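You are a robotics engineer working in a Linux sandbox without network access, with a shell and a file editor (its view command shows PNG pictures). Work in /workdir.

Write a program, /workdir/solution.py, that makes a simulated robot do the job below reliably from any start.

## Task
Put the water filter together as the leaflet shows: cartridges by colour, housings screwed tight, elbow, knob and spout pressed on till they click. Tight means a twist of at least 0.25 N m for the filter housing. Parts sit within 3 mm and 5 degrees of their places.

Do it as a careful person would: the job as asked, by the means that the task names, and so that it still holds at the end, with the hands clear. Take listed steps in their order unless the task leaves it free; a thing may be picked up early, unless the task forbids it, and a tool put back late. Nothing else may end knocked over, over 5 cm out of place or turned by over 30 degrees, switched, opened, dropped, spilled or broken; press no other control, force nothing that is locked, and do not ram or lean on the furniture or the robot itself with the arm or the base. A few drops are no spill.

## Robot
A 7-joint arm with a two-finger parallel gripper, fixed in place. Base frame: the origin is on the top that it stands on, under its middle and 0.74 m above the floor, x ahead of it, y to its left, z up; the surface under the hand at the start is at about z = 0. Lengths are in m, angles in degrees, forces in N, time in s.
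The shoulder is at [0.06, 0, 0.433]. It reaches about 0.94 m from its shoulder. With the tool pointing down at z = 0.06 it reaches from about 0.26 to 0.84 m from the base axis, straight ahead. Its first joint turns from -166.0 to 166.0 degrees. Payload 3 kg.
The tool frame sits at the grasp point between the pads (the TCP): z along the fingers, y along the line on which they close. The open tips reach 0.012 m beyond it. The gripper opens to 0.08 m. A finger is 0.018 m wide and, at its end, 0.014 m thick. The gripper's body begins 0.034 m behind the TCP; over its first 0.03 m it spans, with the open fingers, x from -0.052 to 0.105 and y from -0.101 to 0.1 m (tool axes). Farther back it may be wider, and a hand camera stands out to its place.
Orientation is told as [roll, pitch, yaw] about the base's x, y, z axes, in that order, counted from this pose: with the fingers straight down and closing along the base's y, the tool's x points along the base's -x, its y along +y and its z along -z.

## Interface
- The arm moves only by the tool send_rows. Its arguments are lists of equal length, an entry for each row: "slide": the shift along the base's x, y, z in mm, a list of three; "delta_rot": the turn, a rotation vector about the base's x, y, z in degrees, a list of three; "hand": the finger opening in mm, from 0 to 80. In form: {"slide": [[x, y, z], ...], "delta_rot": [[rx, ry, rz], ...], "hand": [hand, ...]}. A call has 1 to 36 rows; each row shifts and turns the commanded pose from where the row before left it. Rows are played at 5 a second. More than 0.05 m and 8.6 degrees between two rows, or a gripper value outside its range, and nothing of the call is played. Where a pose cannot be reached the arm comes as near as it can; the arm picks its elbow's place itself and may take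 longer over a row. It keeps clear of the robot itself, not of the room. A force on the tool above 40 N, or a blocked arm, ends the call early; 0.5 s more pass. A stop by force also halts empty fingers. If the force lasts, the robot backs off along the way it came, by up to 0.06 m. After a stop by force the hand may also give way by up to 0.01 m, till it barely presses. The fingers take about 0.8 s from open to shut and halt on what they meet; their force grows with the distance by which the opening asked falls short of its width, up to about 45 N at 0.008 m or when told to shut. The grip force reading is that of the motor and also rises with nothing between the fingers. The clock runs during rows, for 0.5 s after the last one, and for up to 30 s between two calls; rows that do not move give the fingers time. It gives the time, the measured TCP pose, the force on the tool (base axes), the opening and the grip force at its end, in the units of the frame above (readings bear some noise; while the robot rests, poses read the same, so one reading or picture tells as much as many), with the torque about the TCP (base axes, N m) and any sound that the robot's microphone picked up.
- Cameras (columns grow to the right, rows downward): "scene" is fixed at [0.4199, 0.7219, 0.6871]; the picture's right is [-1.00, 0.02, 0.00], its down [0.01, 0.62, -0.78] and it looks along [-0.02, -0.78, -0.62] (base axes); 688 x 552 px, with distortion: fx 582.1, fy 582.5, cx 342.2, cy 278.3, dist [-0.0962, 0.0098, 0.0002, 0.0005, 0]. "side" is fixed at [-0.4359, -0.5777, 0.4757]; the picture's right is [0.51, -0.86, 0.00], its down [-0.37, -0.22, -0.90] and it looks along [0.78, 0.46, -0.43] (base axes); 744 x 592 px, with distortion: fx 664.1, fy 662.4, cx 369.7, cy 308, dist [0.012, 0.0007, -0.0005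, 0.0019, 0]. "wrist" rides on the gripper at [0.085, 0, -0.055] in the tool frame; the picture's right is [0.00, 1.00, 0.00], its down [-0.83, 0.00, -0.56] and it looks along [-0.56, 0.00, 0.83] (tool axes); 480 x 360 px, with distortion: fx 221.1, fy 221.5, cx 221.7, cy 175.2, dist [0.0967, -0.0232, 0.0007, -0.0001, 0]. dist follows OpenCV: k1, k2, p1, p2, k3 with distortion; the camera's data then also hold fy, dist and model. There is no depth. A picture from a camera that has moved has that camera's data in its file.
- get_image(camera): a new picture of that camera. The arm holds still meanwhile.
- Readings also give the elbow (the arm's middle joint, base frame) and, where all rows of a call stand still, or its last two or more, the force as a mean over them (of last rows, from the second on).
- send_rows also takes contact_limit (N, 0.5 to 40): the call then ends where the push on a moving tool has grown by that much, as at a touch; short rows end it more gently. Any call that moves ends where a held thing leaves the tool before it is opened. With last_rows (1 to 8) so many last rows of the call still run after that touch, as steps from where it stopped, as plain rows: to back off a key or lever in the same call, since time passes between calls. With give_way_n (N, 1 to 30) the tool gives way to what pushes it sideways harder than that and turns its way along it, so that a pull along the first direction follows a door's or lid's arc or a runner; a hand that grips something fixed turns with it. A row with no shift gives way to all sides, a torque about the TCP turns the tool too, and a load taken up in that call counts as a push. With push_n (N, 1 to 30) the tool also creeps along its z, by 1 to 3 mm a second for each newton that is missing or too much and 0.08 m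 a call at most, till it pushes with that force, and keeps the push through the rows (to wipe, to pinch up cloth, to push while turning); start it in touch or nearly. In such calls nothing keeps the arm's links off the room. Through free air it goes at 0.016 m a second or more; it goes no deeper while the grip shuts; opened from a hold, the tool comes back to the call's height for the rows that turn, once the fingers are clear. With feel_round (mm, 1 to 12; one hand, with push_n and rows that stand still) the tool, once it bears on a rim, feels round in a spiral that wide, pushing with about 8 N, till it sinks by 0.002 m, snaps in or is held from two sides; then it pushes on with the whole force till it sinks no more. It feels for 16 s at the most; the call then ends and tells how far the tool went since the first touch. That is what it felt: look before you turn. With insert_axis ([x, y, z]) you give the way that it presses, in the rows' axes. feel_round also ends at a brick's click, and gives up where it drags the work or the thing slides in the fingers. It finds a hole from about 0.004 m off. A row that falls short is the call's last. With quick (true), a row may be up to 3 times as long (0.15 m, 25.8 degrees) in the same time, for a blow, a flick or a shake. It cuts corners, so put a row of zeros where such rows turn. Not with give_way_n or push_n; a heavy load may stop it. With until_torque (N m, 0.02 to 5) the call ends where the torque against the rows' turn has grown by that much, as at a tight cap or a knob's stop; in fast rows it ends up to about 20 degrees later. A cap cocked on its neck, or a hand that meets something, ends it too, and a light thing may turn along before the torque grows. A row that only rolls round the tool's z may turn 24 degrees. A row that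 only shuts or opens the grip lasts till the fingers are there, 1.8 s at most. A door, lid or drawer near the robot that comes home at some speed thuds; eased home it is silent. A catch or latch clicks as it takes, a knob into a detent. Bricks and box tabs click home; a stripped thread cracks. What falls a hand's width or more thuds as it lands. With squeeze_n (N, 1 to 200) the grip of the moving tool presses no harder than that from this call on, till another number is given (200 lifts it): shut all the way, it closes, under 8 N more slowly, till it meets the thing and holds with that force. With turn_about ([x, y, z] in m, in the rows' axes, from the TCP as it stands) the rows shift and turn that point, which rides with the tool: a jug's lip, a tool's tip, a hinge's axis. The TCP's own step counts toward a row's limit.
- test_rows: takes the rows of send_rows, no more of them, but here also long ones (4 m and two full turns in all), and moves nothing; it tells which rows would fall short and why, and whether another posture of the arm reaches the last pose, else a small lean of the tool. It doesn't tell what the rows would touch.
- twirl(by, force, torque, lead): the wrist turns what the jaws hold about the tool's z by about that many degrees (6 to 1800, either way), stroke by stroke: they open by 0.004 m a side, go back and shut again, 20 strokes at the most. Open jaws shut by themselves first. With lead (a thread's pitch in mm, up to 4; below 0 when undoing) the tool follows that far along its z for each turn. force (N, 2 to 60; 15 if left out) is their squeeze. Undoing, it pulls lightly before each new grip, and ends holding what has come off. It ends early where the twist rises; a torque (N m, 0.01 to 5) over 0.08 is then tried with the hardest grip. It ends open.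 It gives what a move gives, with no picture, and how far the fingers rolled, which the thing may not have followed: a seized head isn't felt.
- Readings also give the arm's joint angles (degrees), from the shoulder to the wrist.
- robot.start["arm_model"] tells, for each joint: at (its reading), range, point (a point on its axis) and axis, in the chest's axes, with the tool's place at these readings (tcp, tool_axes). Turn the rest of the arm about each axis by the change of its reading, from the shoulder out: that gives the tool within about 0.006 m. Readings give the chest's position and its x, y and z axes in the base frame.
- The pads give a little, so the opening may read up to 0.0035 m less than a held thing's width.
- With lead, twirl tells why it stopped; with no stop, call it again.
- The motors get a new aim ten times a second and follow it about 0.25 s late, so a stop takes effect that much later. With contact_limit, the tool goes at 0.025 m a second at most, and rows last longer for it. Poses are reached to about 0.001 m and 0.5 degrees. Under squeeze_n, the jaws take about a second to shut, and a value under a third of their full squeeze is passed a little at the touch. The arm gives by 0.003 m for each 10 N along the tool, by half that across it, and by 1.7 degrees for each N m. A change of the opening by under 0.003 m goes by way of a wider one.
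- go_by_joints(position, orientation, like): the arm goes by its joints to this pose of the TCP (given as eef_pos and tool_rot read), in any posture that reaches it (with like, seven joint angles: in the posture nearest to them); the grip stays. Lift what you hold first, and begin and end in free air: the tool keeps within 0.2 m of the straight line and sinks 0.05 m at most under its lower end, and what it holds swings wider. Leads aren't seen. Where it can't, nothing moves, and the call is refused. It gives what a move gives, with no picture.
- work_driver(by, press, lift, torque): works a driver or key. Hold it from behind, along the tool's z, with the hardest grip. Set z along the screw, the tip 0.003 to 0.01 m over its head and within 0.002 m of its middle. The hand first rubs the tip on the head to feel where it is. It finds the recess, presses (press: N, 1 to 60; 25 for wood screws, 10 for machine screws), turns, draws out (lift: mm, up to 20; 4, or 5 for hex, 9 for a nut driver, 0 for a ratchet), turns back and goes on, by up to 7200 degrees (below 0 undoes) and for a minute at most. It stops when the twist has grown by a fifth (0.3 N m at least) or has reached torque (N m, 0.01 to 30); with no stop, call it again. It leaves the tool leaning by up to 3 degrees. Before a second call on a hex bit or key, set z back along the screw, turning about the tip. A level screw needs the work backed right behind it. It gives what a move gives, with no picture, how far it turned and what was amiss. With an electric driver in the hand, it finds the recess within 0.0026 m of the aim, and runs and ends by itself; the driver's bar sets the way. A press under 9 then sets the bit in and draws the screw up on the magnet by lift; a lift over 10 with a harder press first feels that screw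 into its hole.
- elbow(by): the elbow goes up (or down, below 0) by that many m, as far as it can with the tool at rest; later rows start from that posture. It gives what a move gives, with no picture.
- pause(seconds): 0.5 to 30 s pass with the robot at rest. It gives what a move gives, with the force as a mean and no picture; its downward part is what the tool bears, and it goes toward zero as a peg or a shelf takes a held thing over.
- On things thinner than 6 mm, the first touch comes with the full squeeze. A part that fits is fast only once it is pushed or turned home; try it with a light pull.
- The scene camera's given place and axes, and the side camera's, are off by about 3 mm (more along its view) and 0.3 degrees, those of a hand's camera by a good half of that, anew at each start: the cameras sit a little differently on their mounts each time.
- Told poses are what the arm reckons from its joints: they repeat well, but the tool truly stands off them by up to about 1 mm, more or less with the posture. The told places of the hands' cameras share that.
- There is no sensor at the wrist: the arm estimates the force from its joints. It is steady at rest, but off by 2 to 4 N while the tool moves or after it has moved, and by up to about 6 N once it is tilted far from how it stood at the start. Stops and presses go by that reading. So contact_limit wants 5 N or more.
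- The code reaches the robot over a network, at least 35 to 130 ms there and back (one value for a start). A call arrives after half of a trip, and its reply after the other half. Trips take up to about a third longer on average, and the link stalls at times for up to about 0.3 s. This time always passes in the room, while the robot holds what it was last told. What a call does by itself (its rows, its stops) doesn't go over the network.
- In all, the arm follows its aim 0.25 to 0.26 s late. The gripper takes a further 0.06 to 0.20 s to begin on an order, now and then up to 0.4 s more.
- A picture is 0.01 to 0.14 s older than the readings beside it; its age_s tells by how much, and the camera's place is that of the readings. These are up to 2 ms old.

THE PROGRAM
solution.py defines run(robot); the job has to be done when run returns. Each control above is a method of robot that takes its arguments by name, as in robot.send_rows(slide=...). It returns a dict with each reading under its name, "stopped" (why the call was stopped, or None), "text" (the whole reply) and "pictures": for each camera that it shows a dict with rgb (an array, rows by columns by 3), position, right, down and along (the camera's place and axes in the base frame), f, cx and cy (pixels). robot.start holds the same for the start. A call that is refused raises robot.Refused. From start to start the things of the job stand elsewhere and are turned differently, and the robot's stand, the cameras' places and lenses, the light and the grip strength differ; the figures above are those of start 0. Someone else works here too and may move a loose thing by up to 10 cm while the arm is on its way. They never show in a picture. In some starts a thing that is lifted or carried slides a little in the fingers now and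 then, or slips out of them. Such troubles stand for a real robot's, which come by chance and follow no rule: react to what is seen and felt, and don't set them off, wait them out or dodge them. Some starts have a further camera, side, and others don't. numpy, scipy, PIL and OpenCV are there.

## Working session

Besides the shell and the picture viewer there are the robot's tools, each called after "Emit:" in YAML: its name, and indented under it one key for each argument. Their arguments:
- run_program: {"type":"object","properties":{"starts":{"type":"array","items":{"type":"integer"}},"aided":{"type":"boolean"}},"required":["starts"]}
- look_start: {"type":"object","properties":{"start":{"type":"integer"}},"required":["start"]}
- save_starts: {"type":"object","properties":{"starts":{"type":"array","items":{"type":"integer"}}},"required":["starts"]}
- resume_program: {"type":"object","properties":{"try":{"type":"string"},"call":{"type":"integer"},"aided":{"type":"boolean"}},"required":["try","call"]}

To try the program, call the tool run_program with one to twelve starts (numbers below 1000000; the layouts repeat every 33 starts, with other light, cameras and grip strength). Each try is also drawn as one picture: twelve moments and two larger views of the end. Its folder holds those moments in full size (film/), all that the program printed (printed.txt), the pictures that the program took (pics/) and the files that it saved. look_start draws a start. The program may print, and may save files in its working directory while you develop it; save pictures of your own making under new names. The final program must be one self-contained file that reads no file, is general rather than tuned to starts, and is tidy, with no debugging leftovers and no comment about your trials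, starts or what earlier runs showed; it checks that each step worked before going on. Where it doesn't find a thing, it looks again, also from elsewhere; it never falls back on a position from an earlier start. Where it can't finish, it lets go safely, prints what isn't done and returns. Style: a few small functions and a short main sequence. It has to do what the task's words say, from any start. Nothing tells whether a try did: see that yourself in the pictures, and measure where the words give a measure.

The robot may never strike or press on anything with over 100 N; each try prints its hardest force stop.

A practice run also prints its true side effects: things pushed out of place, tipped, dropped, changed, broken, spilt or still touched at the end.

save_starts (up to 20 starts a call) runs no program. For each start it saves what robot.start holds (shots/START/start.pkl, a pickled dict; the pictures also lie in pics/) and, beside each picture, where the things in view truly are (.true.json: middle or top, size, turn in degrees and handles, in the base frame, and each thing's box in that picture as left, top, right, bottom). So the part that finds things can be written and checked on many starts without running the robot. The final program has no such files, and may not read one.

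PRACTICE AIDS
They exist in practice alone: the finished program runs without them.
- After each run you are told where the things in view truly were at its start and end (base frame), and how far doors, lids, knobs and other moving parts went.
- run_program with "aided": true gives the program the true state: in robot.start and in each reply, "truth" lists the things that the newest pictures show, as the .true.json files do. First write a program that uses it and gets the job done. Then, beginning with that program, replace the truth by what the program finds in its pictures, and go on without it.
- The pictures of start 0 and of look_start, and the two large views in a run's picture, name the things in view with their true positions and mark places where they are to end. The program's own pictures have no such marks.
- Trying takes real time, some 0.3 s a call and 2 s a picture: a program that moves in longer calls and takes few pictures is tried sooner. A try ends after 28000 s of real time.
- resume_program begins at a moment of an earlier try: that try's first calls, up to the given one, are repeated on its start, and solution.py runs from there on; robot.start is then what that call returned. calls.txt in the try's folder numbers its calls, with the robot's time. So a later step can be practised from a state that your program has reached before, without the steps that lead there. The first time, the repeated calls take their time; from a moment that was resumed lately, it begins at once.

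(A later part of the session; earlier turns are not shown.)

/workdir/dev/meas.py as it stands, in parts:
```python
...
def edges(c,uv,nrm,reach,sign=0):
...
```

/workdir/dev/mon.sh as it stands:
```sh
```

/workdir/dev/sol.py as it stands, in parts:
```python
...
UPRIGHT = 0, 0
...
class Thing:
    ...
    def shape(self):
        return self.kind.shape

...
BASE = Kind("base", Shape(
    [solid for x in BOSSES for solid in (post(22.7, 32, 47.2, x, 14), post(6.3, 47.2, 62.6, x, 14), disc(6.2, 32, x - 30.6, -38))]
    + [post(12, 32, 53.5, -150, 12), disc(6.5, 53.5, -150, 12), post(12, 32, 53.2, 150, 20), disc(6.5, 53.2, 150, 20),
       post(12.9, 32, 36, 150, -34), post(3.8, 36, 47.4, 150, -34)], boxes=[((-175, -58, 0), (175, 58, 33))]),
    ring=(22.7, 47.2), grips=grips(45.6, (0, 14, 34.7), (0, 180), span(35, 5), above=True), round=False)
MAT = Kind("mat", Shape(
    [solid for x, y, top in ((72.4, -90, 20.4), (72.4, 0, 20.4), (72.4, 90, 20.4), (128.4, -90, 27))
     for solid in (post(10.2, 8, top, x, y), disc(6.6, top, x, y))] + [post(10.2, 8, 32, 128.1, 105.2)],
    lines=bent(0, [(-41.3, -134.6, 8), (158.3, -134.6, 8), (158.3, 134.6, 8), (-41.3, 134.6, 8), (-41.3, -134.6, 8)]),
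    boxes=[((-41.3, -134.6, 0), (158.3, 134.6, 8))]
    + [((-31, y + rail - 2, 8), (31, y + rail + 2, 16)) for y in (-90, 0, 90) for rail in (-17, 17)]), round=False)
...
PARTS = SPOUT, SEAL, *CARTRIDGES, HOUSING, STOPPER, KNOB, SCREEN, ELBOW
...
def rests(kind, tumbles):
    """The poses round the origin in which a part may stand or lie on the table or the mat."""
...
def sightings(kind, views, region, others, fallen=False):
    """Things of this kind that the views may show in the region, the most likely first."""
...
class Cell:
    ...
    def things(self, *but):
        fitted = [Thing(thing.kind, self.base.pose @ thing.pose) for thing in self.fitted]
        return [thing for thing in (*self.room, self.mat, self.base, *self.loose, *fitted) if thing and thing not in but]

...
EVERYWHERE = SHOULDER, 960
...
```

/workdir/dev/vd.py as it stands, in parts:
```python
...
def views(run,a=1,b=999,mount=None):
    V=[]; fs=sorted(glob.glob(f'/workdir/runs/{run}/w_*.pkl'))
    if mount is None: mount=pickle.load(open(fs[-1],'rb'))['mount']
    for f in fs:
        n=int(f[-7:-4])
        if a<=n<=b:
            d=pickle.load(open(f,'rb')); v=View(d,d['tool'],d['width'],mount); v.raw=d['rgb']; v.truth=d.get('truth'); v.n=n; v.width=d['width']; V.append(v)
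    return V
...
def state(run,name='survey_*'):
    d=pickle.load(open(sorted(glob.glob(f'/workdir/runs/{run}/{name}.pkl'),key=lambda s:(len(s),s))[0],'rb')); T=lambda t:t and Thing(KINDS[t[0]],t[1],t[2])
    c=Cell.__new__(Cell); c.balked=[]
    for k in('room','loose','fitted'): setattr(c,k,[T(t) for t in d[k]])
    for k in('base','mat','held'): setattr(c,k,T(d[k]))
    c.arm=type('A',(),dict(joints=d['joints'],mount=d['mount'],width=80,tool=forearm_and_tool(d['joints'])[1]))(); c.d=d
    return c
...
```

```bash
cd /workdir; awk 'NR%4==1' tmp/mon.txt | cut -c1-200; for r in runs/018*; do echo $r; grep -E "TROUBLE|real time|Traceback" $r/log.txt | cut -c1-150; done
```

```text
17:24:09 346 3638 load 0.58 14/0.3/python3.13 13/0.2/process_api 4/0.0/bash 4/0.0/bash 3/0.0/ps 3/0.0/awk 
17:28:09 1633 2351 load 6.67 282/27.8/python3.13 259/32.0/python3.13 257/23.0/python3.13 256/23.6/python3.13 250/23.1/python3.13 244/25.9/python3.13 
17:32:09 1677 2306 load 5.11 299/27.7/python3.13 276/29.0/python3.13 271/27.4/python3.13 260/31.0/python3.13 258/28.6/python3.13 244/28.4/python3.13 
17:36:10 1634 2349 load 3.56 353/27.9/python3.13 244/30.4/python3.13 244/31.6/python3.13 244/28.5/python3.13 238/29.2/python3.13 232/28.6/python3.13 
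17:40:10 1504 2480 load 3.25 250/32.3/python3.13 244/27.6/python3.13 244/27.1/python3.13 238/29.1/python3.13 232/28.0/python3.13 222/31.0/python3.13 
17:44:10 1551 2433 load 4.61 262/28.7/python3.13 254/33.0/python3.13 251/26.5/python3.13 250/25.5/python3.13 232/27.3/python3.13 225/33.7/python3.13 
17:48:10 1573 2411 load 5.18 265/26.6/python3.13 263/27.6/python3.13 262/29.9/python3.13 257/27.2/python3.13 254/33.7/python3.13 222/33.3/python3.13 
17:52:11 1591 2392 load 5.35 266/29.9/python3.13 265/28.5/python3.13 263/28.7/python3.13 262/27.7/python3.13 254/33.8/python3.13 209/32.6/python3.13 
17:56:11 1601 2383 load 4.92 275/28.7/python3.13 266/30.8/python3.13 265/28.6/python3.13 263/29.0/python3.13 252/33.2/python3.13 222/32.5/python3.13 
18:00:11 1395 2589 load 5.63 270/29.0/python3.13 269/29.8/python3.13 260/29.1/python3.13 255/33.2/python3.13 224/33.3/python3.13 18/0.2/process_api 
18:04:12 1188 2796 load 3.25 307/30.1/python3.13 255/34.6/python3.13 249/30.4/python3.13 213/34.6/python3.13 18/0.2/process_api 15/0.1/python3.13 
18:08:12 910 3074 load 1.44 255/36.2/python3.13 252/31.2/python3.13 209/35.5/python3.13 16/0.2/process_api 15/0.1/python3.13 14/0.1/python3.13 
18:12:12 914 3070 load 1.99 252/37.1/python3.13 251/32.0/python3.13 237/37.0/python3.13 16/0.2/process_api 15/0.1/python3.13 14/0.1/python3.13 
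18:16:12 965 3019 load 2.24 258/34.2/python3.13 255/38.4/python3.13 232/38.1/python3.13 16/0.2/process_api 15/0.1/python3.13 14/0.1/python3.13 
18:20:12 936 3048 load 1.96 261/35.3/python3.13 256/39.4/python3.13 216/38.4/python3.13 16/0.2/process_api 15/0.1/python3.13 14/0.1/python3.13 
18:24:12 928 3056 load 1.45 247/35.4/python3.13 240/39.5/python3.13 223/39.6/python3.13 16/0.2/process_api 15/0.1/python3.13 14/0.1/python3.13 
18:28:12 731 3253 load 1.32 255/41.1/python3.13 211/40.7/python3.13 15/0.2/process_api 14/0.1/python3.13 14/0.1/python3.13 14/0.3/python3.13 
18:32:12 320 3663 load 0.47 14/0.1/python3.13 14/0.3/python3.13 14/0.2/process_api 4/0.0/bash 4/0.0/bash 3/0.0/ps 
runs/018_start0
 280.0 TROUBLE there is no room to work over the base
 367.5 TROUBLE there is no room to work over the base
 455.4 TROUBLE there is no room to work over the base
1022.9 TROUBLE there is no room to work over the base
1064.4 TROUBLE there is no way to grip the seal
1064.4 TROUBLE too many attempts have failed
1069.4 real time 2321 cpu 666
runs/018_start14
 480.5 TROUBLE there is no room to work over the base
1160.1 TROUBLE there is no room to work over the base
1226.0 TROUBLE there is no room to work over the base
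1844.6 TROUBLE the seal is not where it was
1892.4 TROUBLE there is no way to grip the seal
1892.4 TROUBLE too many attempts have failed
1897.0 real time 3643 cpu 1291
runs/018_start20
 266.8 TROUBLE there is no way to grip the base
 698.7 TROUBLE there is no way to grip the base
1149.7 TROUBLE there is no way to grip the base
1574.8 TROUBLE there is no way to grip the base
2014.3 TROUBLE there is no way to grip the base
2014.3 TROUBLE too many attempts have failed
2016.1 real time 4014 cpu 1675
runs/018_start26
 296.6 TROUBLE there is no room to work over the base
 342.0 TROUBLE there is no room to work over the base
 386.7 TROUBLE there is no room to work over the base
 950.5 TROUBLE there is no room to work over the base
 996.8 TROUBLE there is no room to work over the base
 996.8 TROUBLE too many attempts have failed
 998.4 real time 2092 cpu 621
runs/018_start3
 339.9 TROUBLE there is no room to work over the base
 385.4 TROUBLE there is no room to work over the base
 429.3 TROUBLE there is no room to work over the base
 959.9 TROUBLE there is no way to grip the seal
1030.3 TROUBLE there is no way to grip the seal
1030.3 TROUBLE too many attempts have failed
1035.3 real time 2368 cpu 720
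runs/018_start9
 223.8 TROUBLE go_by_joints was refused: it found no way there; nothing moved
 674.1 TROUBLE there is no way to grip the base
1132.9 TROUBLE there is no way to grip the base
1563.2 TROUBLE there is no way to grip the base
2010.5 TROUBLE there is no way to grip the base
2010.5 TROUBLE too many attempts have failed
2012.5 real time 3935 cpu 1622
```

```bash
cd /workdir; sed -n '/>> survey/,/TROUBLE/p' runs/018_start0/log.txt | head -95 | cut -c1-190
```

```text
 181.9 >> survey  ->  (185s)
 181.9 >> better_place  -> 376.3 15.9 1.1 lean 0.0 yaw -69.5 (0s)
 192.3 #78 go_b dq 3 | p -190.7 -354.7 254.7 r 11 -22 92 F 0 0 -2 w 80.0
 193.6 #79 go_b dq 6 | p -235.6 -364.5 439.8 r 19 -22 80 F 3 1 1 w 80.0
 195.9 #80 go_b dq 13 | p 247.7 -386.4 259.9 r 10 -14 145 F -0 0 1 w 80.0
 198.4 #81 go_b dq 1 | p 388.0 8.8 148.7 r 0 -4 -160 F 2 0 0 w 80.0
 198.4 #82 view 34
 198.4 >> refit_base   ->  (0s)
 198.4    base 349.8 -4.5 1.1 lean 0.0 yaw -24.6
 198.4 >> plan_grip  <base 349.8 -4.5 1.1 lean 0.0 yaw -24.6 L0.60> 376.3 15.9 1.1 lean 0.0 yaw -69.5 ->  (0s)
 200.2 #83 send 0.0 0.0 0.0 n1 | p 388.2 8.8 148.7 r 0 -4 -160 F 1 0 -0 w 57.0
 203.5 #84 go_b dq 1 | p 379.4 4.4 141.0 r 7 -1 88 F 2 -0 1 w 57.0
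 206.5 #85 go_b dq 1 | p 369.6 2.4 132.9 r 0 10 -25 F 1 -0 -0 w 57.0
 206.5 #87 view 35
 207.9 #88 send -9.4 3.2 -58.5 n3 | p 360.4 5.0 74.3 r -0 10 -24 F 2 0 -1 w 57.0
 207.9 #89 view 36
 210.0 #90 send -4.2 2.4 -24.5 n7 | p 356.4 7.4 49.9 r 0 10 -25 F 0 -0 1 w 57.0
 211.4 #91 send 0.0 0.0 0.0 n1 | p 355.6 8.2 49.8 r 0 10 -24 F -0 3 5 w 45.8
 211.4 >> pick  <base 349.8 -5.0 1.3 lean 0.2 yaw -24.6 L0.60> 376.3 15.9 1.1 lean 0.0 yaw -69.5  ->  (1s)
 212.7 #92 send 0.0 0.0 40.0 n4 | p 355.5 8.0 90.6 r 0 10 -24 F 1 1 -18 w 45.8
 215.7 #93 send 34.2 13.2 -1.0 n8 | p 390.0 21.4 89.1 r -0 10 -70 F 1 2 -15 w 45.8
 217.1 #94 send -0.3 -0.2 -31.5 n4 | p 389.5 21.5 57.3 r 0 10 -70 F -1 -1 -18 w 45.8
 218.6 #95 send 0.2 -0.3 -9.7 n5 | p 390.6 21.5 49.5 r 0 10 -69 F 3 4 -16 w 45.8
 220.8 #96 send 0.0 0.0 0.0 n1 | p 390.4 20.4 48.5 r 0 10 -69 F 0 2 1 w 53.8
 222.3 #97 send 4.9 -13.8 83.7 n5 | p 395.0 6.6 132.3 r 0 10 -69 F 0 0 -1 w 53.8
 223.5 #98 send 0.0 0.0 0.0 n1 | p 395.1 6.7 132.3 r 0 10 -69 F 1 0 -1 w 79.8
 225.1 #99 go_b dq 2 | p 358.6 95.3 173.6 r -0 22 -20 F 2 2 -1 w 79.8
 225.1 #100 view 37
 227.0 #101 go_b dq 2 | p 395.5 -73.7 173.8 r 0 9 20 F 1 2 -1 w 79.8
 227.0 #102 view 38
 227.0 >> make_room  ->  (3s)
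 229.5 #103 go_b dq 1 | p 142.3 -209.1 141.1 r 0 22 -80 F 2 0 -1 w 79.8
 229.5 #104 view 39
 232.6 #105 go_b dq 3 | p 134.6 -236.5 131.2 r 20 0 -0 F 1 1 -1 w 79.8
 235.4 #106 go_b dq 1 | p 128.5 -261.1 121.4 r 0 -18 80 F 2 1 -1 w 79.8
 235.4 #107 view 40
 235.4 >> scrutinise  <seal 140.0 -194.9 16.0 lean 0.0 yaw -1.5 L0.72> -> <seal 139.7 -195.0 18.5 lean 3.0 yaw -4.9 L0.67>  (2s)
 235.4 >> is_seated  <seal 139.7 -195.0 18.5 lean 3.0 yaw -4.9 L0.72> -86.0 14.0 32.0 lean 0.0 yaw 0.0 -> False (0s)
 235.4 >> plan_grip  <seal 139.7 -195.0 18.5 lean 3.0 yaw -4.9 L0.72> 359.2 101.2 52.6 lean 0.0 yaw -69.0 ->  (2s)
 241.1 #108 send 0.0 0.0 0.0 n1 | p 128.5 -261.2 121.4 r 0 -18 80 F 1 0 -1 w 15.4
 243.2 #109 go_b dq 3 | p 174.7 -253.9 307.6 r -12 -20 89 F 1 2 -1 w 15.4
 247.8 #110 go_b dq 3 | p 143.6 -237.7 109.0 r 1 22 -44 F 2 -1 -1 w 15.4
 247.8 #112 view 41
 249.3 #113 send -15.4 16.5 -55.6 n4 | p 127.9 -221.6 52.9 r 1 22 -45 F 1 0 -1 w 15.4
 249.3 #114 view 42
 251.3 #115 send -6.2 7.3 -22.7 n7 | p 121.2 -214.1 31.0 r 1 22 -44 F 2 1 -1 w 15.4
 252.3 #116 send 0.0 0.0 0.0 n1 | p 121.2 -214.1 31.1 r 1 22 -44 F 2 2 -0 w 3.9
 252.3 >> pick  <seal 139.9 -195.1 18.5 lean 2.9 yaw -4.8 L0.72> 359.2 101.2 52.6 lean 0.0 yaw -69.0  ->  (3s)
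 253.0 #117 send 0.0 0.0 12.0 n1 | p 121.1 -213.8 42.3 r 1 22 -44 F 1 1 -2 w 3.9
 254.4 #118 send 18.3 -19.3 65.7 n4 | p 140.0 -233.6 108.4 r 1 22 -44 F 2 1 -1 w 3.9
 256.4 #119 go_b dq 1 | p 310.0 -144.6 120.1 r -1 23 -27 F 1 1 0 w 3.9
 258.1 #120 go_b dq 0 | p 384.8 71.0 141.0 r -0 25 -9 F -0 0 0 w 3.9
 258.1 #122 view 43
 258.1 >> refit_base   ->  (0s)
 258.1    base 378.1 15.7 1.1 lean 0.0 yaw -68.9
 258.1 >> refit_held   ->  (1s)
 258.1    held -7.0 26.2 11.0 lean 390.3 96.6 128.0 lean 7.6 yaw 30.2
 260.2 #123 send -28.1 4.1 -63.4 n4 | p 356.8 74.3 78.0 r 0 33 -8 F 0 2 -1 w 3.9
 260.2 #124 view 44
 260.2 >> refit_base   ->  (0s)
 260.2    base 377.6 15.2 1.1 lean 0.0 yaw -68.9
 260.2 >> refit_held   ->  (0s)
 260.2    held -6.5 26.1 11.2 lean 359.9 100.2 65.1 lean 1.3 yaw 31.3
 261.6 #125 send -0.5 0.3 -5.5 n1 | p 356.9 74.5 72.8 r 0 31 -8 F 1 0 -1 w 3.9
 262.7 #126 send -0.6 0.1 -4.3 n3 | p 355.7 74.7 67.5 r 0 31 -8 F 1 2 0 w 3.9
 263.7 #127 send 0.7 -0.1 -3.0 n2 | p 356.8 74.6 65.0 r 0 31 -8 F 2 2 0 w 3.9
 263.7 >> lower   ->  (1s)
 264.9 #128 send 0.0 0.0 0.0 n1 | p 356.8 74.7 65.0 r 0 31 -8 F 2 2 -1 w 7.8
 266.4 #129 send 43.7 -6.4 72.6 n5 | p 399.2 68.3 137.7 r 0 31 -8 F 1 2 -1 w 7.8
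 266.4 >> set_in  -86.0 14.0 32.0 lean 0.0 yaw 0.0 -> <seal 360.2 100.6 52.1 lean 0.2 yaw 31.3 L0.00> (2s)
 267.9 #130 send 0.0 0.0 0.0 n1 | p 400.2 68.1 137.5 r 0 31 -8 F 1 2 -1 w 79.8
 269.3 #131 go_b dq 1 | p 374.9 100.2 176.8 r 0 22 0 F 2 1 1 w 79.8
 269.3 #132 view 45
 272.4 #133 go_b dq 2 | p 422.8 113.3 260.1 r 13 -0 91 F 3 1 -1 w 79.8
 275.2 #134 go_b dq 2 | p 445.9 139.5 357.6 r -6 -6 -177 F 1 2 -1 w 79.8
 276.8 #135 go_b dq 3 | p 400.8 100.4 170.8 r -0 -4 -180 F 0 0 1 w 79.8
 276.8 #136 view 46
 276.8 >> refit_base   ->  (0s)
 276.8    base 377.1 17.0 1.1 lean 0.0 yaw -69.0
 276.8 >> scrutinise  <seal 360.2 100.6 52.1 lean 0.2 yaw 31.3 L0.00> -> <seal 360.0 102.0 44.0 lean 14.9 yaw 21.2 L0.81>  (3s)
 276.8 >> is_seated  <seal 360.0 102.0 44.0 lean 14.9 yaw 21.2 L0.00> -86.0 14.0 32.0 lean 0.0 yaw 0.0 -> False (0s)
 280.0 #137 send 0.0 0.0 0.0 n1 | p 400.9 100.6 170.9 r -0 -4 -180 F 1 1 -2 w 69.7
 280.0 TROUBLE there is no room to work over the base
 948.6 >> survey  ->  (353s)
 960.5 #389 go_b dq 2 | p 262.5 -447.3 349.8 r 19 -13 149 F 0 1 -1 w 79.8
 962.1 #390 go_b dq 1 | p 299.3 -340.3 135.3 r 0 -4 160 F 1 1 1 w 79.8
 962.1 #391 view 133
 964.2 #392 go_b dq 3 | p 258.9 -448.8 350.8 r 19 -14 149 F 1 1 1 w 79.8
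 967.2 #393 go_b dq 4 | p 259.9 -366.0 333.2 r 3 10 47 F 0 -0 2 w 79.8
 970.1 #394 go_b dq 1 | p 253.3 -291.0 312.8 r 2 -4 -59 F 0 0 1 w 79.8
 972.8 #395 go_b dq 5 | p 241.3 -291.1 134.4 r 0 -4 -60 F 1 0 -1 w 79.8
 972.8 #396 view 134
 972.8 >> scrutinise  <seal 261.6 -326.2 16.0 lean 0.0 yaw -7.8 L0.71> -> <seal 261.5 -325.8 19.4 lean 1.1 yaw 7.9 L0.74>  (3s)
 972.8 >> is_seated  <seal 261.5 -325.8 19.4 lean 1.1 yaw 7.9 L0.71> -86.0 14.0 32.0 lean 0.0 yaw 0.0 -> False (0s)
 972.8 >> plan_grip  <seal 261.5 -325.8 19.4 lean 1.1 yaw 7.9 L0.71> 360.2 100.5 51.5 lean 0.0 yaw -69.0 ->  (4s)
```

```bash
cd /workdir; for s in 0 3 9 14 20 26; do echo "== $s"; sed -n '1,/>> survey/p' runs/018_start$s/log.txt | grep -E ">> (find_parts|survey|scrutinise|find_base|calibrate)" | cut -c1-170; done
```

```text
== 0
  34.5 >> find_base   -> <base 347.2 -4.7 0.0 lean 0.0 yaw -24.7 L0.60> (5s)
  60.0 >> calibrate   ->  (2s)
  95.5 >> scrutinise  <stopper 241.6 -122.4 -0.0 lean 0.0 yaw 0.8 L0.65> -> <stopper 240.8 -120.9 0.0 lean 0.0 yaw 2.7 L0.66>  (6s)
 110.9 >> scrutinise  <stopper 69.2 -447.3 -0.0 lean 0.0 yaw -8.7 L0.62> -> <stopper 69.5 -446.7 0.5 lean 1.2 yaw -176.0 L0.73>  (6s)
 126.3 >> scrutinise  <stopper 355.7 -240.9 -0.0 lean 0.0 yaw 2.9 L0.60> -> <stopper 355.2 -240.8 1.6 lean 0.8 yaw 63.6 L0.69>  (6s)
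 148.5 >> scrutinise  <knob 59.9 -350.3 1.4 lean 20.8 yaw -2.2 L0.74> -> <knob 60.1 -349.9 5.5 lean 20.7 yaw 2.2 L0.69>  (7s)
 181.9 >> scrutinise  <elbow -98.4 -219.4 -0.0 lean 0.0 yaw -188.7 L0.43> -> <elbow -97.5 -218.2 0.0 lean 0.0 yaw -191.3 L0.47>  (9s)
 181.9 >> find_parts   60.0 0.0 433.0 960  False ->  (171s)
 181.9 >> survey  ->  (185s)
== 3
  34.2 >> find_base   -> <base 238.4 239.0 0.0 lean 0.0 yaw -89.3 L0.60> (6s)
  63.1 >> calibrate   ->  (2s)
  71.8 >> scrutinise  <spout 367.1 -129.0 14.4 lean 2.2 yaw 89.7 L0.39> -> <spout 369.0 -129.8 13.8 lean 1.9 yaw -268.9 L0.44>  (1s)
 111.5 >> scrutinise  <stopper 407.8 119.2 -0.0 lean 0.0 yaw 5.1 L0.66> -> <stopper 408.3 118.4 -0.8 lean 1.6 yaw 51.5 L0.68>  (6s)
 122.0 >> scrutinise  <stopper 346.3 149.0 0.0 lean 0.0 yaw 0.5 L0.63> -> <stopper 346.4 149.1 0.0 lean 0.0 yaw 3.2 L0.67>  (6s)
 145.6 >> scrutinise  <stopper 444.1 -89.7 0.0 lean 0.0 yaw 0.1 L0.62> -> <stopper 445.1 -90.6 0.0 lean 0.0 yaw -0.3 L0.59>  (8s)
 165.7 >> scrutinise  <knob 377.6 -230.8 0.0 lean 0.0 yaw 2.0 L0.80> -> <knob 377.5 -231.8 0.0 lean 0.0 yaw -0.5 L0.73>  (7s)
 200.9 >> scrutinise  <screen -8.7 -156.9 -0.0 lean 0.0 yaw 5.7 L0.45> -> <screen -8.0 -157.8 0.0 lean 0.0 yaw -0.8 L0.58>  (8s)
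 241.5 >> scrutinise  <elbow 264.9 -139.7 8.0 lean 0.0 yaw -122.2 L0.43> -> <elbow 265.6 -138.4 8.0 lean 0.0 yaw -123.7 L0.50>  (8s)
 241.5 >> find_parts   60.0 0.0 433.0 960  False ->  (190s)
 241.5 >> survey  ->  (204s)
== 9
  38.2 >> find_base   -> <base 212.8 160.4 0.0 lean 0.0 yaw -84.3 L0.62> (6s)
  78.9 >> calibrate   ->  (2s)
  88.3 >> scrutinise  <spout 373.3 -208.6 14.4 lean 2.5 yaw -267.8 L0.47> -> <spout 373.8 -207.7 14.6 lean 1.6 yaw -268.1 L0.48>  (1s)
 130.8 >> scrutinise  <stopper 369.6 -317.3 -0.0 lean 0.0 yaw -8.5 L0.63> -> <stopper 370.2 -317.8 0.0 lean 0.0 yaw 7.3 L0.65>  (6s)
 143.4 >> scrutinise  <stopper 244.3 -218.2 8.0 lean 0.0 yaw 1.3 L0.58> -> <stopper 245.5 -218.3 7.7 lean 1.7 yaw -53.2 L0.69>  (6s)
 158.7 >> scrutinise  <stopper 304.4 -193.4 8.0 lean 0.0 yaw 4.8 L0.57> -> <stopper 305.0 -193.9 8.0 lean 0.0 yaw -2.4 L0.65>  (8s)
 179.9 >> scrutinise  <knob 226.8 -310.5 0.0 lean 0.0 yaw -3.0 L0.79> -> <knob 227.4 -311.2 -0.0 lean 0.0 yaw -3.0 L0.70>  (7s)
 179.9 >> find_parts   60.0 0.0 433.0 960  False ->  (166s)
 263.5 >> find_base   -> <base 211.7 161.5 -0.0 lean 0.0 yaw -84.1 L0.63> (6s)
 281.9 >> scrutinise  <spout 373.2 -208.7 14.1 lean 2.5 yaw -267.7 L0.46> -> <spout 374.4 -207.9 14.4 lean 1.6 yaw -267.2 L0.46>  (2s)
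 316.8 >> scrutinise  <seal 353.4 -81.3 16.0 lean 0.0 yaw 2.2 L0.72> -> <seal 353.6 -81.1 16.0 lean 0.0 yaw -5.0 L0.59>  (2s)
 323.6 >> scrutinise  <seal 263.5 -85.5 16.0 lean 0.0 yaw -1.2 L0.68> -> <seal 263.6 -85.1 16.0 lean 0.0 yaw 5.3 L0.54>  (2s)
 337.1 >> scrutinise  <seal 422.8 666.9 1.9 lean 8.2 yaw -1.7 L0.62> -> <seal 425.1 673.0 -5.8 lean 11.1 yaw 15.8 L0.59>  (2s)
 342.7 >> scrutinise  <seal 426.7 672.3 -0.0 lean 0.0 yaw 13.3 L0.60> -> <seal 426.0 672.5 -0.0 lean 0.0 yaw 2.9 L0.52>  (2s)
 380.9 >> scrutinise  <white cartridge 333.0 317.6 0.0 lean 0.0 yaw 7.2 L0.64> -> <white cartridge 333.2 317.8 0.0 lean 0.0 yaw 1.6 L0.53>  (4s)
 416.1 >> scrutinise  <black cartridge 360.7 240.2 0.0 lean 0.0 yaw -8.5 L0.88> -> <black cartridge 360.8 240.5 -0.0 lean 0.0 yaw 2.2 L0.86>  (4s)
 452.2 >> scrutinise  <orange cartridge 170.6 400.0 -0.0 lean 0.0 yaw 4.5 L0.77> -> <orange cartridge 170.9 400.5 0.0 lean 0.0 yaw 0.9 L0.74>  (4s)
 488.4 >> scrutinise  <housing 36.3 474.7 -1.7 lean 0.0 yaw 11.5 L0.64> -> <housing 36.3 475.1 -1.7 lean 0.0 yaw -0.7 L0.64>  (4s)
 496.8 >> scrutinise  <housing 185.1 496.3 -1.7 lean 0.0 yaw -8.6 L0.63> -> <housing 185.1 496.7 -1.7 lean 0.0 yaw -8.0 L0.59>  (5s)
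 506.5 >> scrutinise  <housing 406.9 494.0 -1.7 lean 0.0 yaw 3.0 L0.62> -> <housing 406.9 494.3 -1.7 lean 0.0 yaw -5.4 L0.63>  (5s)
 546.4 >> scrutinise  <stopper 369.5 -317.3 0.0 lean 0.0 yaw 8.5 L0.62> -> <stopper 370.6 -318.1 0.0 lean 0.0 yaw 5.1 L0.71>  (6s)
 560.0 >> scrutinise  <stopper 304.2 -193.5 8.0 lean 0.0 yaw 9.9 L0.59> -> <stopper 305.0 -193.8 8.0 lean 0.0 yaw -9.4 L0.65>  (6s)
 573.6 >> scrutinise  <stopper 244.4 -218.4 8.0 lean 0.0 yaw -10.9 L0.55> -> <stopper 245.6 -218.1 7.5 lean 2.3 yaw -55.7 L0.70>  (6s)
 593.5 >> scrutinise  <knob 226.9 -310.6 0.0 lean 0.0 yaw 3.2 L0.78> -> <knob 227.4 -311.2 0.0 lean 0.0 yaw 4.0 L0.72>  (7s)
 620.8 >> scrutinise  <screen 281.0 -308.2 0.0 lean 0.0 yaw 5.1 L0.65> -> <screen 281.6 -308.6 0.0 lean 0.0 yaw 10.1 L0.54>  (7s)
 655.9 >> scrutinise  <elbow 170.3 -270.0 16.0 lean 90.0 yaw -61.4 L0.48> -> <elbow 170.9 -270.3 16.0 lean 90.0 yaw -61.4 L0.44>  (8s)
 655.9 >> find_parts   60.0 0.0 433.0 960  True ->  (343s)
 655.9 >> survey  ->  (352s)
== 14
  36.8 >> find_base   -> <base 232.2 304.0 -0.0 lean 0.0 yaw -189.4 L0.62> (6s)
  69.5 >> calibrate   ->  (2s)
  80.7 >> scrutinise  <spout 406.2 -33.3 12.9 lean 2.9 yaw -265.1 L0.44> -> <spout 405.1 -31.3 14.1 lean 1.3 yaw -263.2 L0.55>  (1s)
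 117.7 >> scrutinise  <stopper 550.8 48.2 0.0 lean 0.0 yaw -1.1 L0.60> -> <stopper 550.9 47.8 0.0 lean 0.0 yaw 7.1 L0.70>  (6s)
 132.0 >> scrutinise  <stopper 280.4 -204.7 0.0 lean 0.0 yaw 3.3 L0.57> -> <stopper 280.7 -205.2 0.0 lean 0.0 yaw 1.5 L0.68>  (6s)
 149.3 >> scrutinise  <stopper 269.9 5.3 8.0 lean 0.0 yaw 4.0 L0.49> -> <stopper 270.1 5.4 8.0 lean 0.0 yaw 10.3 L0.62>  (7s)
 169.3 >> scrutinise  <knob 357.8 2.4 8.0 lean 0.0 yaw -0.0 L0.69> -> <knob 360.3 0.8 8.0 lean 0.0 yaw -3.9 L0.63>  (7s)
 169.3 >> find_parts   60.0 0.0 433.0 960  False ->  (159s)
 260.8 >> find_parts   60.0 0.0 433.0 960  True ->  (37s)
 350.0 >> find_parts   60.0 0.0 433.0 960  True ->  (35s)
 350.0 >> survey  ->  (254s)
== 20
  31.9 >> find_base   -> <base 231.0 138.5 0.0 lean 0.0 yaw -253.8 L0.61> (5s)
  66.5 >> calibrate   ->  (2s)
  81.9 >> scrutinise  <spout 358.9 -263.2 14.7 lean 1.8 yaw -266.8 L0.38> -> <spout 359.7 -262.2 15.3 lean 1.3 yaw -266.9 L0.55>  (1s)
 118.3 >> scrutinise  <stopper 456.2 78.8 0.0 lean 0.0 yaw -2.2 L0.65> -> <stopper 456.2 79.0 -0.0 lean 0.0 yaw -3.8 L0.72>  (6s)
 132.7 >> scrutinise  <stopper 460.8 -126.1 0.0 lean 0.0 yaw -9.6 L0.65> -> <stopper 461.4 -126.6 0.0 lean 0.0 yaw 8.4 L0.69>  (7s)
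 150.7 >> scrutinise  <stopper 288.6 -374.0 -0.0 lean 0.0 yaw 5.5 L0.59> -> <stopper 289.8 -374.7 0.0 lean 0.0 yaw -0.6 L0.67>  (7s)
 174.1 >> scrutinise  <knob 228.5 -201.7 8.0 lean 0.0 yaw -0.0 L0.73> -> <knob 229.6 -202.0 8.0 lean 0.0 yaw 2.5 L0.62>  (7s)
 210.5 >> scrutinise  <screen 450.8 -314.2 0.0 lean 0.0 yaw 7.4 L0.57> -> <screen 451.8 -314.7 0.0 lean 0.0 yaw -11.3 L0.58>  (8s)
 251.4 >> scrutinise  <elbow 218.9 -273.2 8.0 lean 0.0 yaw -87.3 L0.46> -> <elbow 219.8 -273.4 8.0 lean 0.0 yaw -86.2 L0.57>  (8s)
 251.4 >> find_parts   60.0 0.0 433.0 960  False ->  (194s)
 251.4 >> survey  ->  (208s)
== 26
  33.8 >> find_base   -> <base 338.0 394.1 0.0 lean 0.0 yaw -83.3 L0.63> (5s)
  63.2 >> calibrate   ->  (2s)
  73.5 >> scrutinise  <spout 420.0 20.9 13.9 lean 1.6 yaw 87.7 L0.41> -> <spout 420.1 21.3 13.3 lean 1.3 yaw 88.5 L0.49>  (1s)
 113.3 >> scrutinise  <housing 282.9 757.6 -1.7 lean 0.0 yaw 0.8 L0.48> -> <housing 282.9 757.5 -1.7 lean 0.0 yaw -4.8 L0.60>  (4s)
 146.9 >> scrutinise  <stopper 462.3 247.9 0.0 lean 0.0 yaw 13.7 L0.65> -> <stopper 462.3 248.3 0.0 lean 0.0 yaw -7.9 L0.68>  (6s)
 166.1 >> scrutinise  <stopper 492.1 75.4 -0.0 lean 0.0 yaw -11.3 L0.64> -> <stopper 492.9 75.6 -0.2 lean 2.9 yaw -27.9 L0.63>  (7s)
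 179.9 >> scrutinise  <stopper 193.6 317.9 0.0 lean 0.0 yaw -3.4 L0.63> -> <stopper 193.2 318.3 0.0 lean 0.0 yaw 4.1 L0.64>  (7s)
 207.5 >> scrutinise  <knob 347.5 -53.5 0.0 lean 0.0 yaw 3.1 L0.74> -> <knob 346.7 -53.4 0.0 lean 0.0 yaw 1.6 L0.72>  (8s)
 207.5 >> find_parts   60.0 0.0 433.0 960  False ->  (172s)
 207.5 >> survey  ->  (186s)
```

```bash
cd /workdir/dev; pkill -f mon.sh; cat > prof.py <<'EOF'
from vd import *
import cProfile,pstats,time
run='018_start0'; c=state(run); V=views(run,1,23); c.loose=[]
def go():
    for kind in PARTS[1:]:
        t=time.process_time(); r=sightings(kind,V,EVERYWHERE,c.things()); print(kind.name,'%.1fs'%(time.process_time()-t),['%.2f'%x.likeness for x in r])
        c.loose+=r[:kind.count]
cProfile.run('go()','/tmp/p'); pstats.Stats('/tmp/p').sort_stats('cumtime').print_stats(22)
EOF
OMP_NUM_THREADS=1 python3 prof.py | cut -c1-150 | grep -v '^$'; python3 -c "
from vd import *
for k in (*PARTS,BASE,MAT): print(k.name,len(k.shape.edges[0]),k.shape.opaque.sum(),len(rests(k,[UPRIGHT,*k.tumbles])))
import cv2,numpy,scipy; print(cv2.__version__,numpy.__version__,scipy.__version__, cv2.getNumThreads())"; env | grep -i thread
```

```text
seal 11.3s ['0.72', '0.71', '0.71', '0.53', '0.50', '0.40']
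white cartridge 11.0s ['0.66', '0.50', '0.31', '-0.20']
black cartridge 8.2s ['0.88', '0.31', '-0.24']
orange cartridge 5.5s ['0.81', '0.03']
housing 15.8s ['0.63', '0.63', '0.62', '0.12', '0.09', '0.01']
stopper 20.0s ['0.65', '0.62', '0.60', '0.53', '0.12', '0.12']
knob 6.4s ['-0.36', '-0.44', '-0.44', '-0.48']
screen 17.7s ['0.71', '0.35', '0.31', '0.13']
elbow 26.0s ['0.43', '0.14', '0.07', '0.06', '0.06', '0.01', '-0.00', '-0.11']
Wed Dec 23 18:37:18 2026    /tmp/p
         14204425 function calls (14204367 primitive calls) in 121.802 seconds
   Ordered by: cumulative time
   List reduced from 221 to 22 due to restriction <22>
   ncalls  tottime  percall  cumtime  percall filename:lineno(function)
        1    0.000    0.000  121.802  121.802 {built-in method builtins.exec}
        1    0.000    0.000  121.802  121.802 <string>:1(<module>)
        1    0.000    0.000  121.802  121.802 /workdir/dev/prof.py:4(go)
        9    0.014    0.002  121.801   13.533 /workdir/dev/sol.py:548(sightings)
    53483   54.449    0.001  100.151    0.002 /workdir/dev/sol.py:153(hides)
       43    0.001    0.000   98.536    2.292 /workdir/dev/sol.py:538(settle)
       66    0.025    0.000   98.535    1.493 /workdir/dev/sol.py:512(climb)
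     5453    0.704    0.000   96.389    0.018 /workdir/dev/sol.py:350(sees)
     5453    0.225    0.000   91.998    0.017 /workdir/dev/sol.py:365(hidden)
     2905    0.451    0.000   91.155    0.031 /workdir/dev/sol.py:357(outline)
      330    0.021    0.000   89.830    0.272 /workdir/dev/sol.py:456(likeness)
  386/330    0.079    0.000   84.594    0.256 /workdir/dev/sol.py:386(match)
   457786   25.431    0.000   25.431    0.000 {method 'reduce' of 'numpy.ufunc' objects}
   354815    0.182    0.000   20.717    0.000 {method 'sum' of 'numpy.ndarray' objects}
   709814    4.763    0.000   20.696    0.000 /workdir/dev/sol.py:60(length)
       10    0.317    0.032   19.638    1.964 /workdir/dev/sol.py:492(sites)
   825877   15.539    0.000   15.539    0.000 {built-in method numpy._core._multiarray_umath.c_einsum}
     2925    0.651    0.000   13.600    0.005 /workdir/dev/sol.py:170(outline)
       66    0.106    0.002    8.643    0.131 /workdir/dev/sol.py:413(refine)
     9870    3.929    0.000    5.800    0.001 /workdir/dev/sol.py:337(project)
spout 172 16 5832
seal 96 24 27
white cartridge 128 1 1850
black cartridge 128 1 1850
orange cartridge 128 1 1850
housing 151 1 3626
stopper 142 3 666
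knob 62 1 666
screen 146 3 1314
elbow 162 3 1944
base 656 10 16200
mat 396 5 12168
4.12.0 2.3.5 1.16.1 2
```

```bash
cd /workdir; grep -n -B14 -A6 ">> set_in" runs/017_start1/log.txt | head -70 | cut -c1-150; grep -B6 -A2 "REFUSED" runs/018_start9/log.txt | cut -c1-170
```

```text
141- 251.5 >> refit_held   ->  (0s)
142- 251.5    held -1.7 25.4 9.5 lean 349.8 -265.0 129.2 lean 0.5 yaw 27.1
143- 253.3 #105 send -20.1 21.5 -65.1 n4 | p 314.2 -263.1 74.2 r -0 25 -44 F 0 -0 -1 w 5.3
144- 253.3 #106 view 40
145- 253.3 >> refit_base   ->  (0s)
146- 253.3    base 399.8 -191.0 0.4 lean 0.0 yaw 46.1
147- 253.3 >> refit_held   ->  (0s)
148- 253.3    held -2.1 25.4 10.0 lean 330.3 -243.4 64.1 lean 0.7 yaw 26.4
149- 254.5 #107 send -0.1 0.1 -0.1 n1 | p 314.0 -263.1 74.2 r -1 25 -45 F 1 -0 0 w 5.3
150- 255.3 #108 send 0.1 0.1 0.0 n1 | p 314.1 -263.1 74.2 r -1 25 -45 F 1 0 0 w 5.3
151- 257.3 #109 send -0.0 0.1 -13.1 n7 | p 314.1 -263.2 63.1 r -1 25 -45 F -0 0 1 w 5.3 stopped in row 7: F changed by as much as was asked; the comma
152- 257.3 >> lower  314.1 -263.0 62.1 lean 25.2 yaw -44.5 ->  (0s)
153- 258.7 #110 send 0.0 0.0 0.0 n1 | p 313.9 -263.4 63.3 r -1 25 -45 F -2 -1 1 w 9.9
154- 260.2 #111 send 26.6 -24.6 76.9 n5 | p 340.6 -287.4 139.6 r -1 25 -45 F -0 0 -1 w 10.2
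155: 260.2 >> set_in  -86.0 14.0 32.0 lean 0.0 yaw 0.0 -> <seal 330.0 -243.9 52.9 lean 0.4 yaw 25.9 L0.00> (1s)
156- 261.6 #112 send 0.0 0.0 0.0 n1 | p 340.8 -287.5 140.0 r -1 25 -45 F 0 0 -1 w 80.0
157- 263.1 #113 go_b dq 3 | p 318.8 -236.2 178.3 r 0 9 -40 F 0 -1 0 w 80.0
158- 263.1 #114 view 41
159- 267.2 #115 go_b dq 1 | p 322.2 -284.7 171.9 r 0 -4 80 F 1 0 -1 w 80.0
160- 267.2 #116 view 42
161- 267.2 >> refit_base   ->  (0s)
--
209- 312.2 >> refit_held   ->  (0s)
210- 312.2    held -3.0 -25.9 14.2 lean 401.6 -186.6 132.0 lean 2.9 yaw 16.6
211- 314.0 #148 send -11.7 4.9 -68.1 n4 | p 400.2 -158.2 78.7 r -0 13 -24 F 1 -0 -0 w 5.3
212- 314.0 #149 view 50
213- 314.0 >> refit_base   ->  (0s)
214- 314.0    base 399.2 -190.8 0.4 lean 0.0 yaw 46.5
215- 314.0 >> refit_held   ->  (0s)
216- 314.0    held -2.2 -25.7 13.6 lean 388.9 -181.4 65.1 lean 1.2 yaw 16.0
217- 315.1 #150 send -0.3 0.3 -1.0 n1 | p 399.8 -157.8 77.7 r 0 12 -23 F 1 -1 0 w 5.3
218- 315.9 #151 send 0.1 -0.1 0.0 n1 | p 399.6 -158.1 77.7 r 0 12 -24 F 0 -0 1 w 5.3
219- 317.8 #152 send 0.3 0.2 -13.0 n7 | p 399.8 -157.8 64.1 r 0 12 -23 F 1 0 0 w 5.3
220- 317.8 >> lower  399.9 -157.9 65.7 lean 11.7 yaw -23.6 ->  (0s)
221- 319.0 #153 send 0.0 0.0 0.0 n1 | p 399.8 -157.8 64.3 r 0 12 -23 F 1 1 0 w 10.2
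222- 320.5 #154 send 15.6 -6.9 83.3 n5 | p 415.3 -164.4 148.1 r 0 12 -23 F 1 -0 -1 w 10.3
223: 320.5 >> set_in  0.0 14.0 32.0 lean 0.0 yaw 0.0 -> <seal 389.1 -181.2 50.5 lean 0.1 yaw 16.6 L0.00> (1s)
224- 321.8 #155 send 0.0 0.0 0.0 n1 | p 415.4 -164.6 147.9 r 0 12 -23 F 1 -0 -1 w 80.0
225- 323.1 #156 go_b dq 2 | p 376.5 -177.4 175.6 r 0 9 -20 F 1 -1 -0 w 80.0
226- 323.1 #157 view 51
227- 327.2 #158 go_b dq 3 | p 396.1 -221.5 169.2 r -0 -4 100 F 0 0 0 w 80.0
228- 327.2 #159 view 52
229- 327.2 >> refit_base   ->  (0s)
--
400- 601.8 >> refit_held   ->  (0s)
401- 601.8    held -2.8 25.7 13.3 lean 460.5 -121.6 134.1 lean 2.5 yaw -73.6
402- 603.5 #284 send -11.6 2.2 -70.7 n4 | p 446.5 -145.2 76.9 r 0 12 -4 F 1 -0 1 w 4.3
403- 603.5 #285 view 93
404- 603.5 >> refit_base   ->  (0s)
405- 603.5    base 399.3 -191.1 0.0 lean 0.0 yaw 46.4
406- 603.5 >> refit_held   ->  (0s)
407- 603.5    held -3.0 25.5 13.3 lean 448.3 -119.7 63.4 lean 0.5 yaw -74.4
408- 604.5 #286 send 0.4 0.5 0.1 n1 | p 446.8 -144.0 76.6 r 0 11 -3 F 1 -1 -0 w 4.3
409- 605.3 #287 send 0.1 -0.7 0.0 n1 | p 447.6 -145.6 76.8 r 0 11 -3 F 2 0 -1 w 4.3
410- 607.2 #288 send -0.7 0.9 -12.8 n7 | p 446.9 -144.7 63.8 r 0 11 -3 F 0 -0 1 w 4.3
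411- 607.2 >> lower  446.9 -144.7 65.0 lean 11.5 yaw -2.9 ->  (0s)
412- 608.6 #289 send 0.0 0.0 0.0 n1 | p 446.9 -144.7 63.7 r 0 12 -3 F 0 0 0 w 8.7
413- 610.2 #290 send 17.5 -1.3 83.2 n5 | p 463.9 -145.9 147.3 r 0 12 -3 F 0 -0 0 w 8.7
414: 610.2 >> set_in  86.0 14.0 32.0 lean 0.0 yaw 0.0 -> <seal 448.3 -119.2 50.2 lean 0.5 yaw -73.4 L0.00> (1s)
415- 611.7 #291 send 0.0 0.0 0.0 n1 | p 463.9 -145.8 147.0 r 0 12 -3 F 0 -0 0 w 80.0
416- 612.9 #292 go_b dq 1 | p 435.0 -119.6 175.7 r -0 9 0 F 1 0 1 w 80.0
417- 612.9 #293 view 94
418- 616.5 #294 go_b dq 2 | p 454.8 -159.8 169.5 r 0 -4 100 F 1 0 -1 w 80.0
419- 616.5 #295 view 95
420- 616.5 >> refit_base   ->  (0s)
--
448- 639.1 >> refit_held   ->  (0s)
449- 639.1    held 6.0 1.6 80.8 lean 330.4 -248.9 146.5 lean 0.6 yaw 66.5
450- 640.9 #312 send -2.2 4.8 -70.5 n4 | p 329.6 -244.0 156.4 r -0 -4 117 F 2 -2 0 w 38.9
451- 640.9 #313 view 100
 217.9 #88 go_b dq 0 | p 371.9 -205.4 269.2 r -3 -5 131 F 0 0 -0 w 79.9
 220.0 #89 go_b dq 0 | p 447.9 22.9 363.7 r -9 -5 -177 F -0 -1 -2 w 79.9
 221.7 #90 go_b dq 1 | p 405.1 -0.3 187.3 r -0 -4 180 F -1 0 -0 w 79.9
 221.7 #91 view 36
 223.8 #92 go_b dq 10 | p 274.8 249.7 187.6 r 0 -4 -160 F 0 -0 -2 w 79.9
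 223.8 #93 view 37
 223.8 REFUSED go_by_joints it found no way there; nothing moved
 223.8 TROUBLE go_by_joints was refused: it found no way there; nothing moved
 226.7 #95 send 5.4 2.4 84.8 n5 | p 281.0 252.1 272.3 r 0 -4 -160 F -1 0 -1 w 79.9
```

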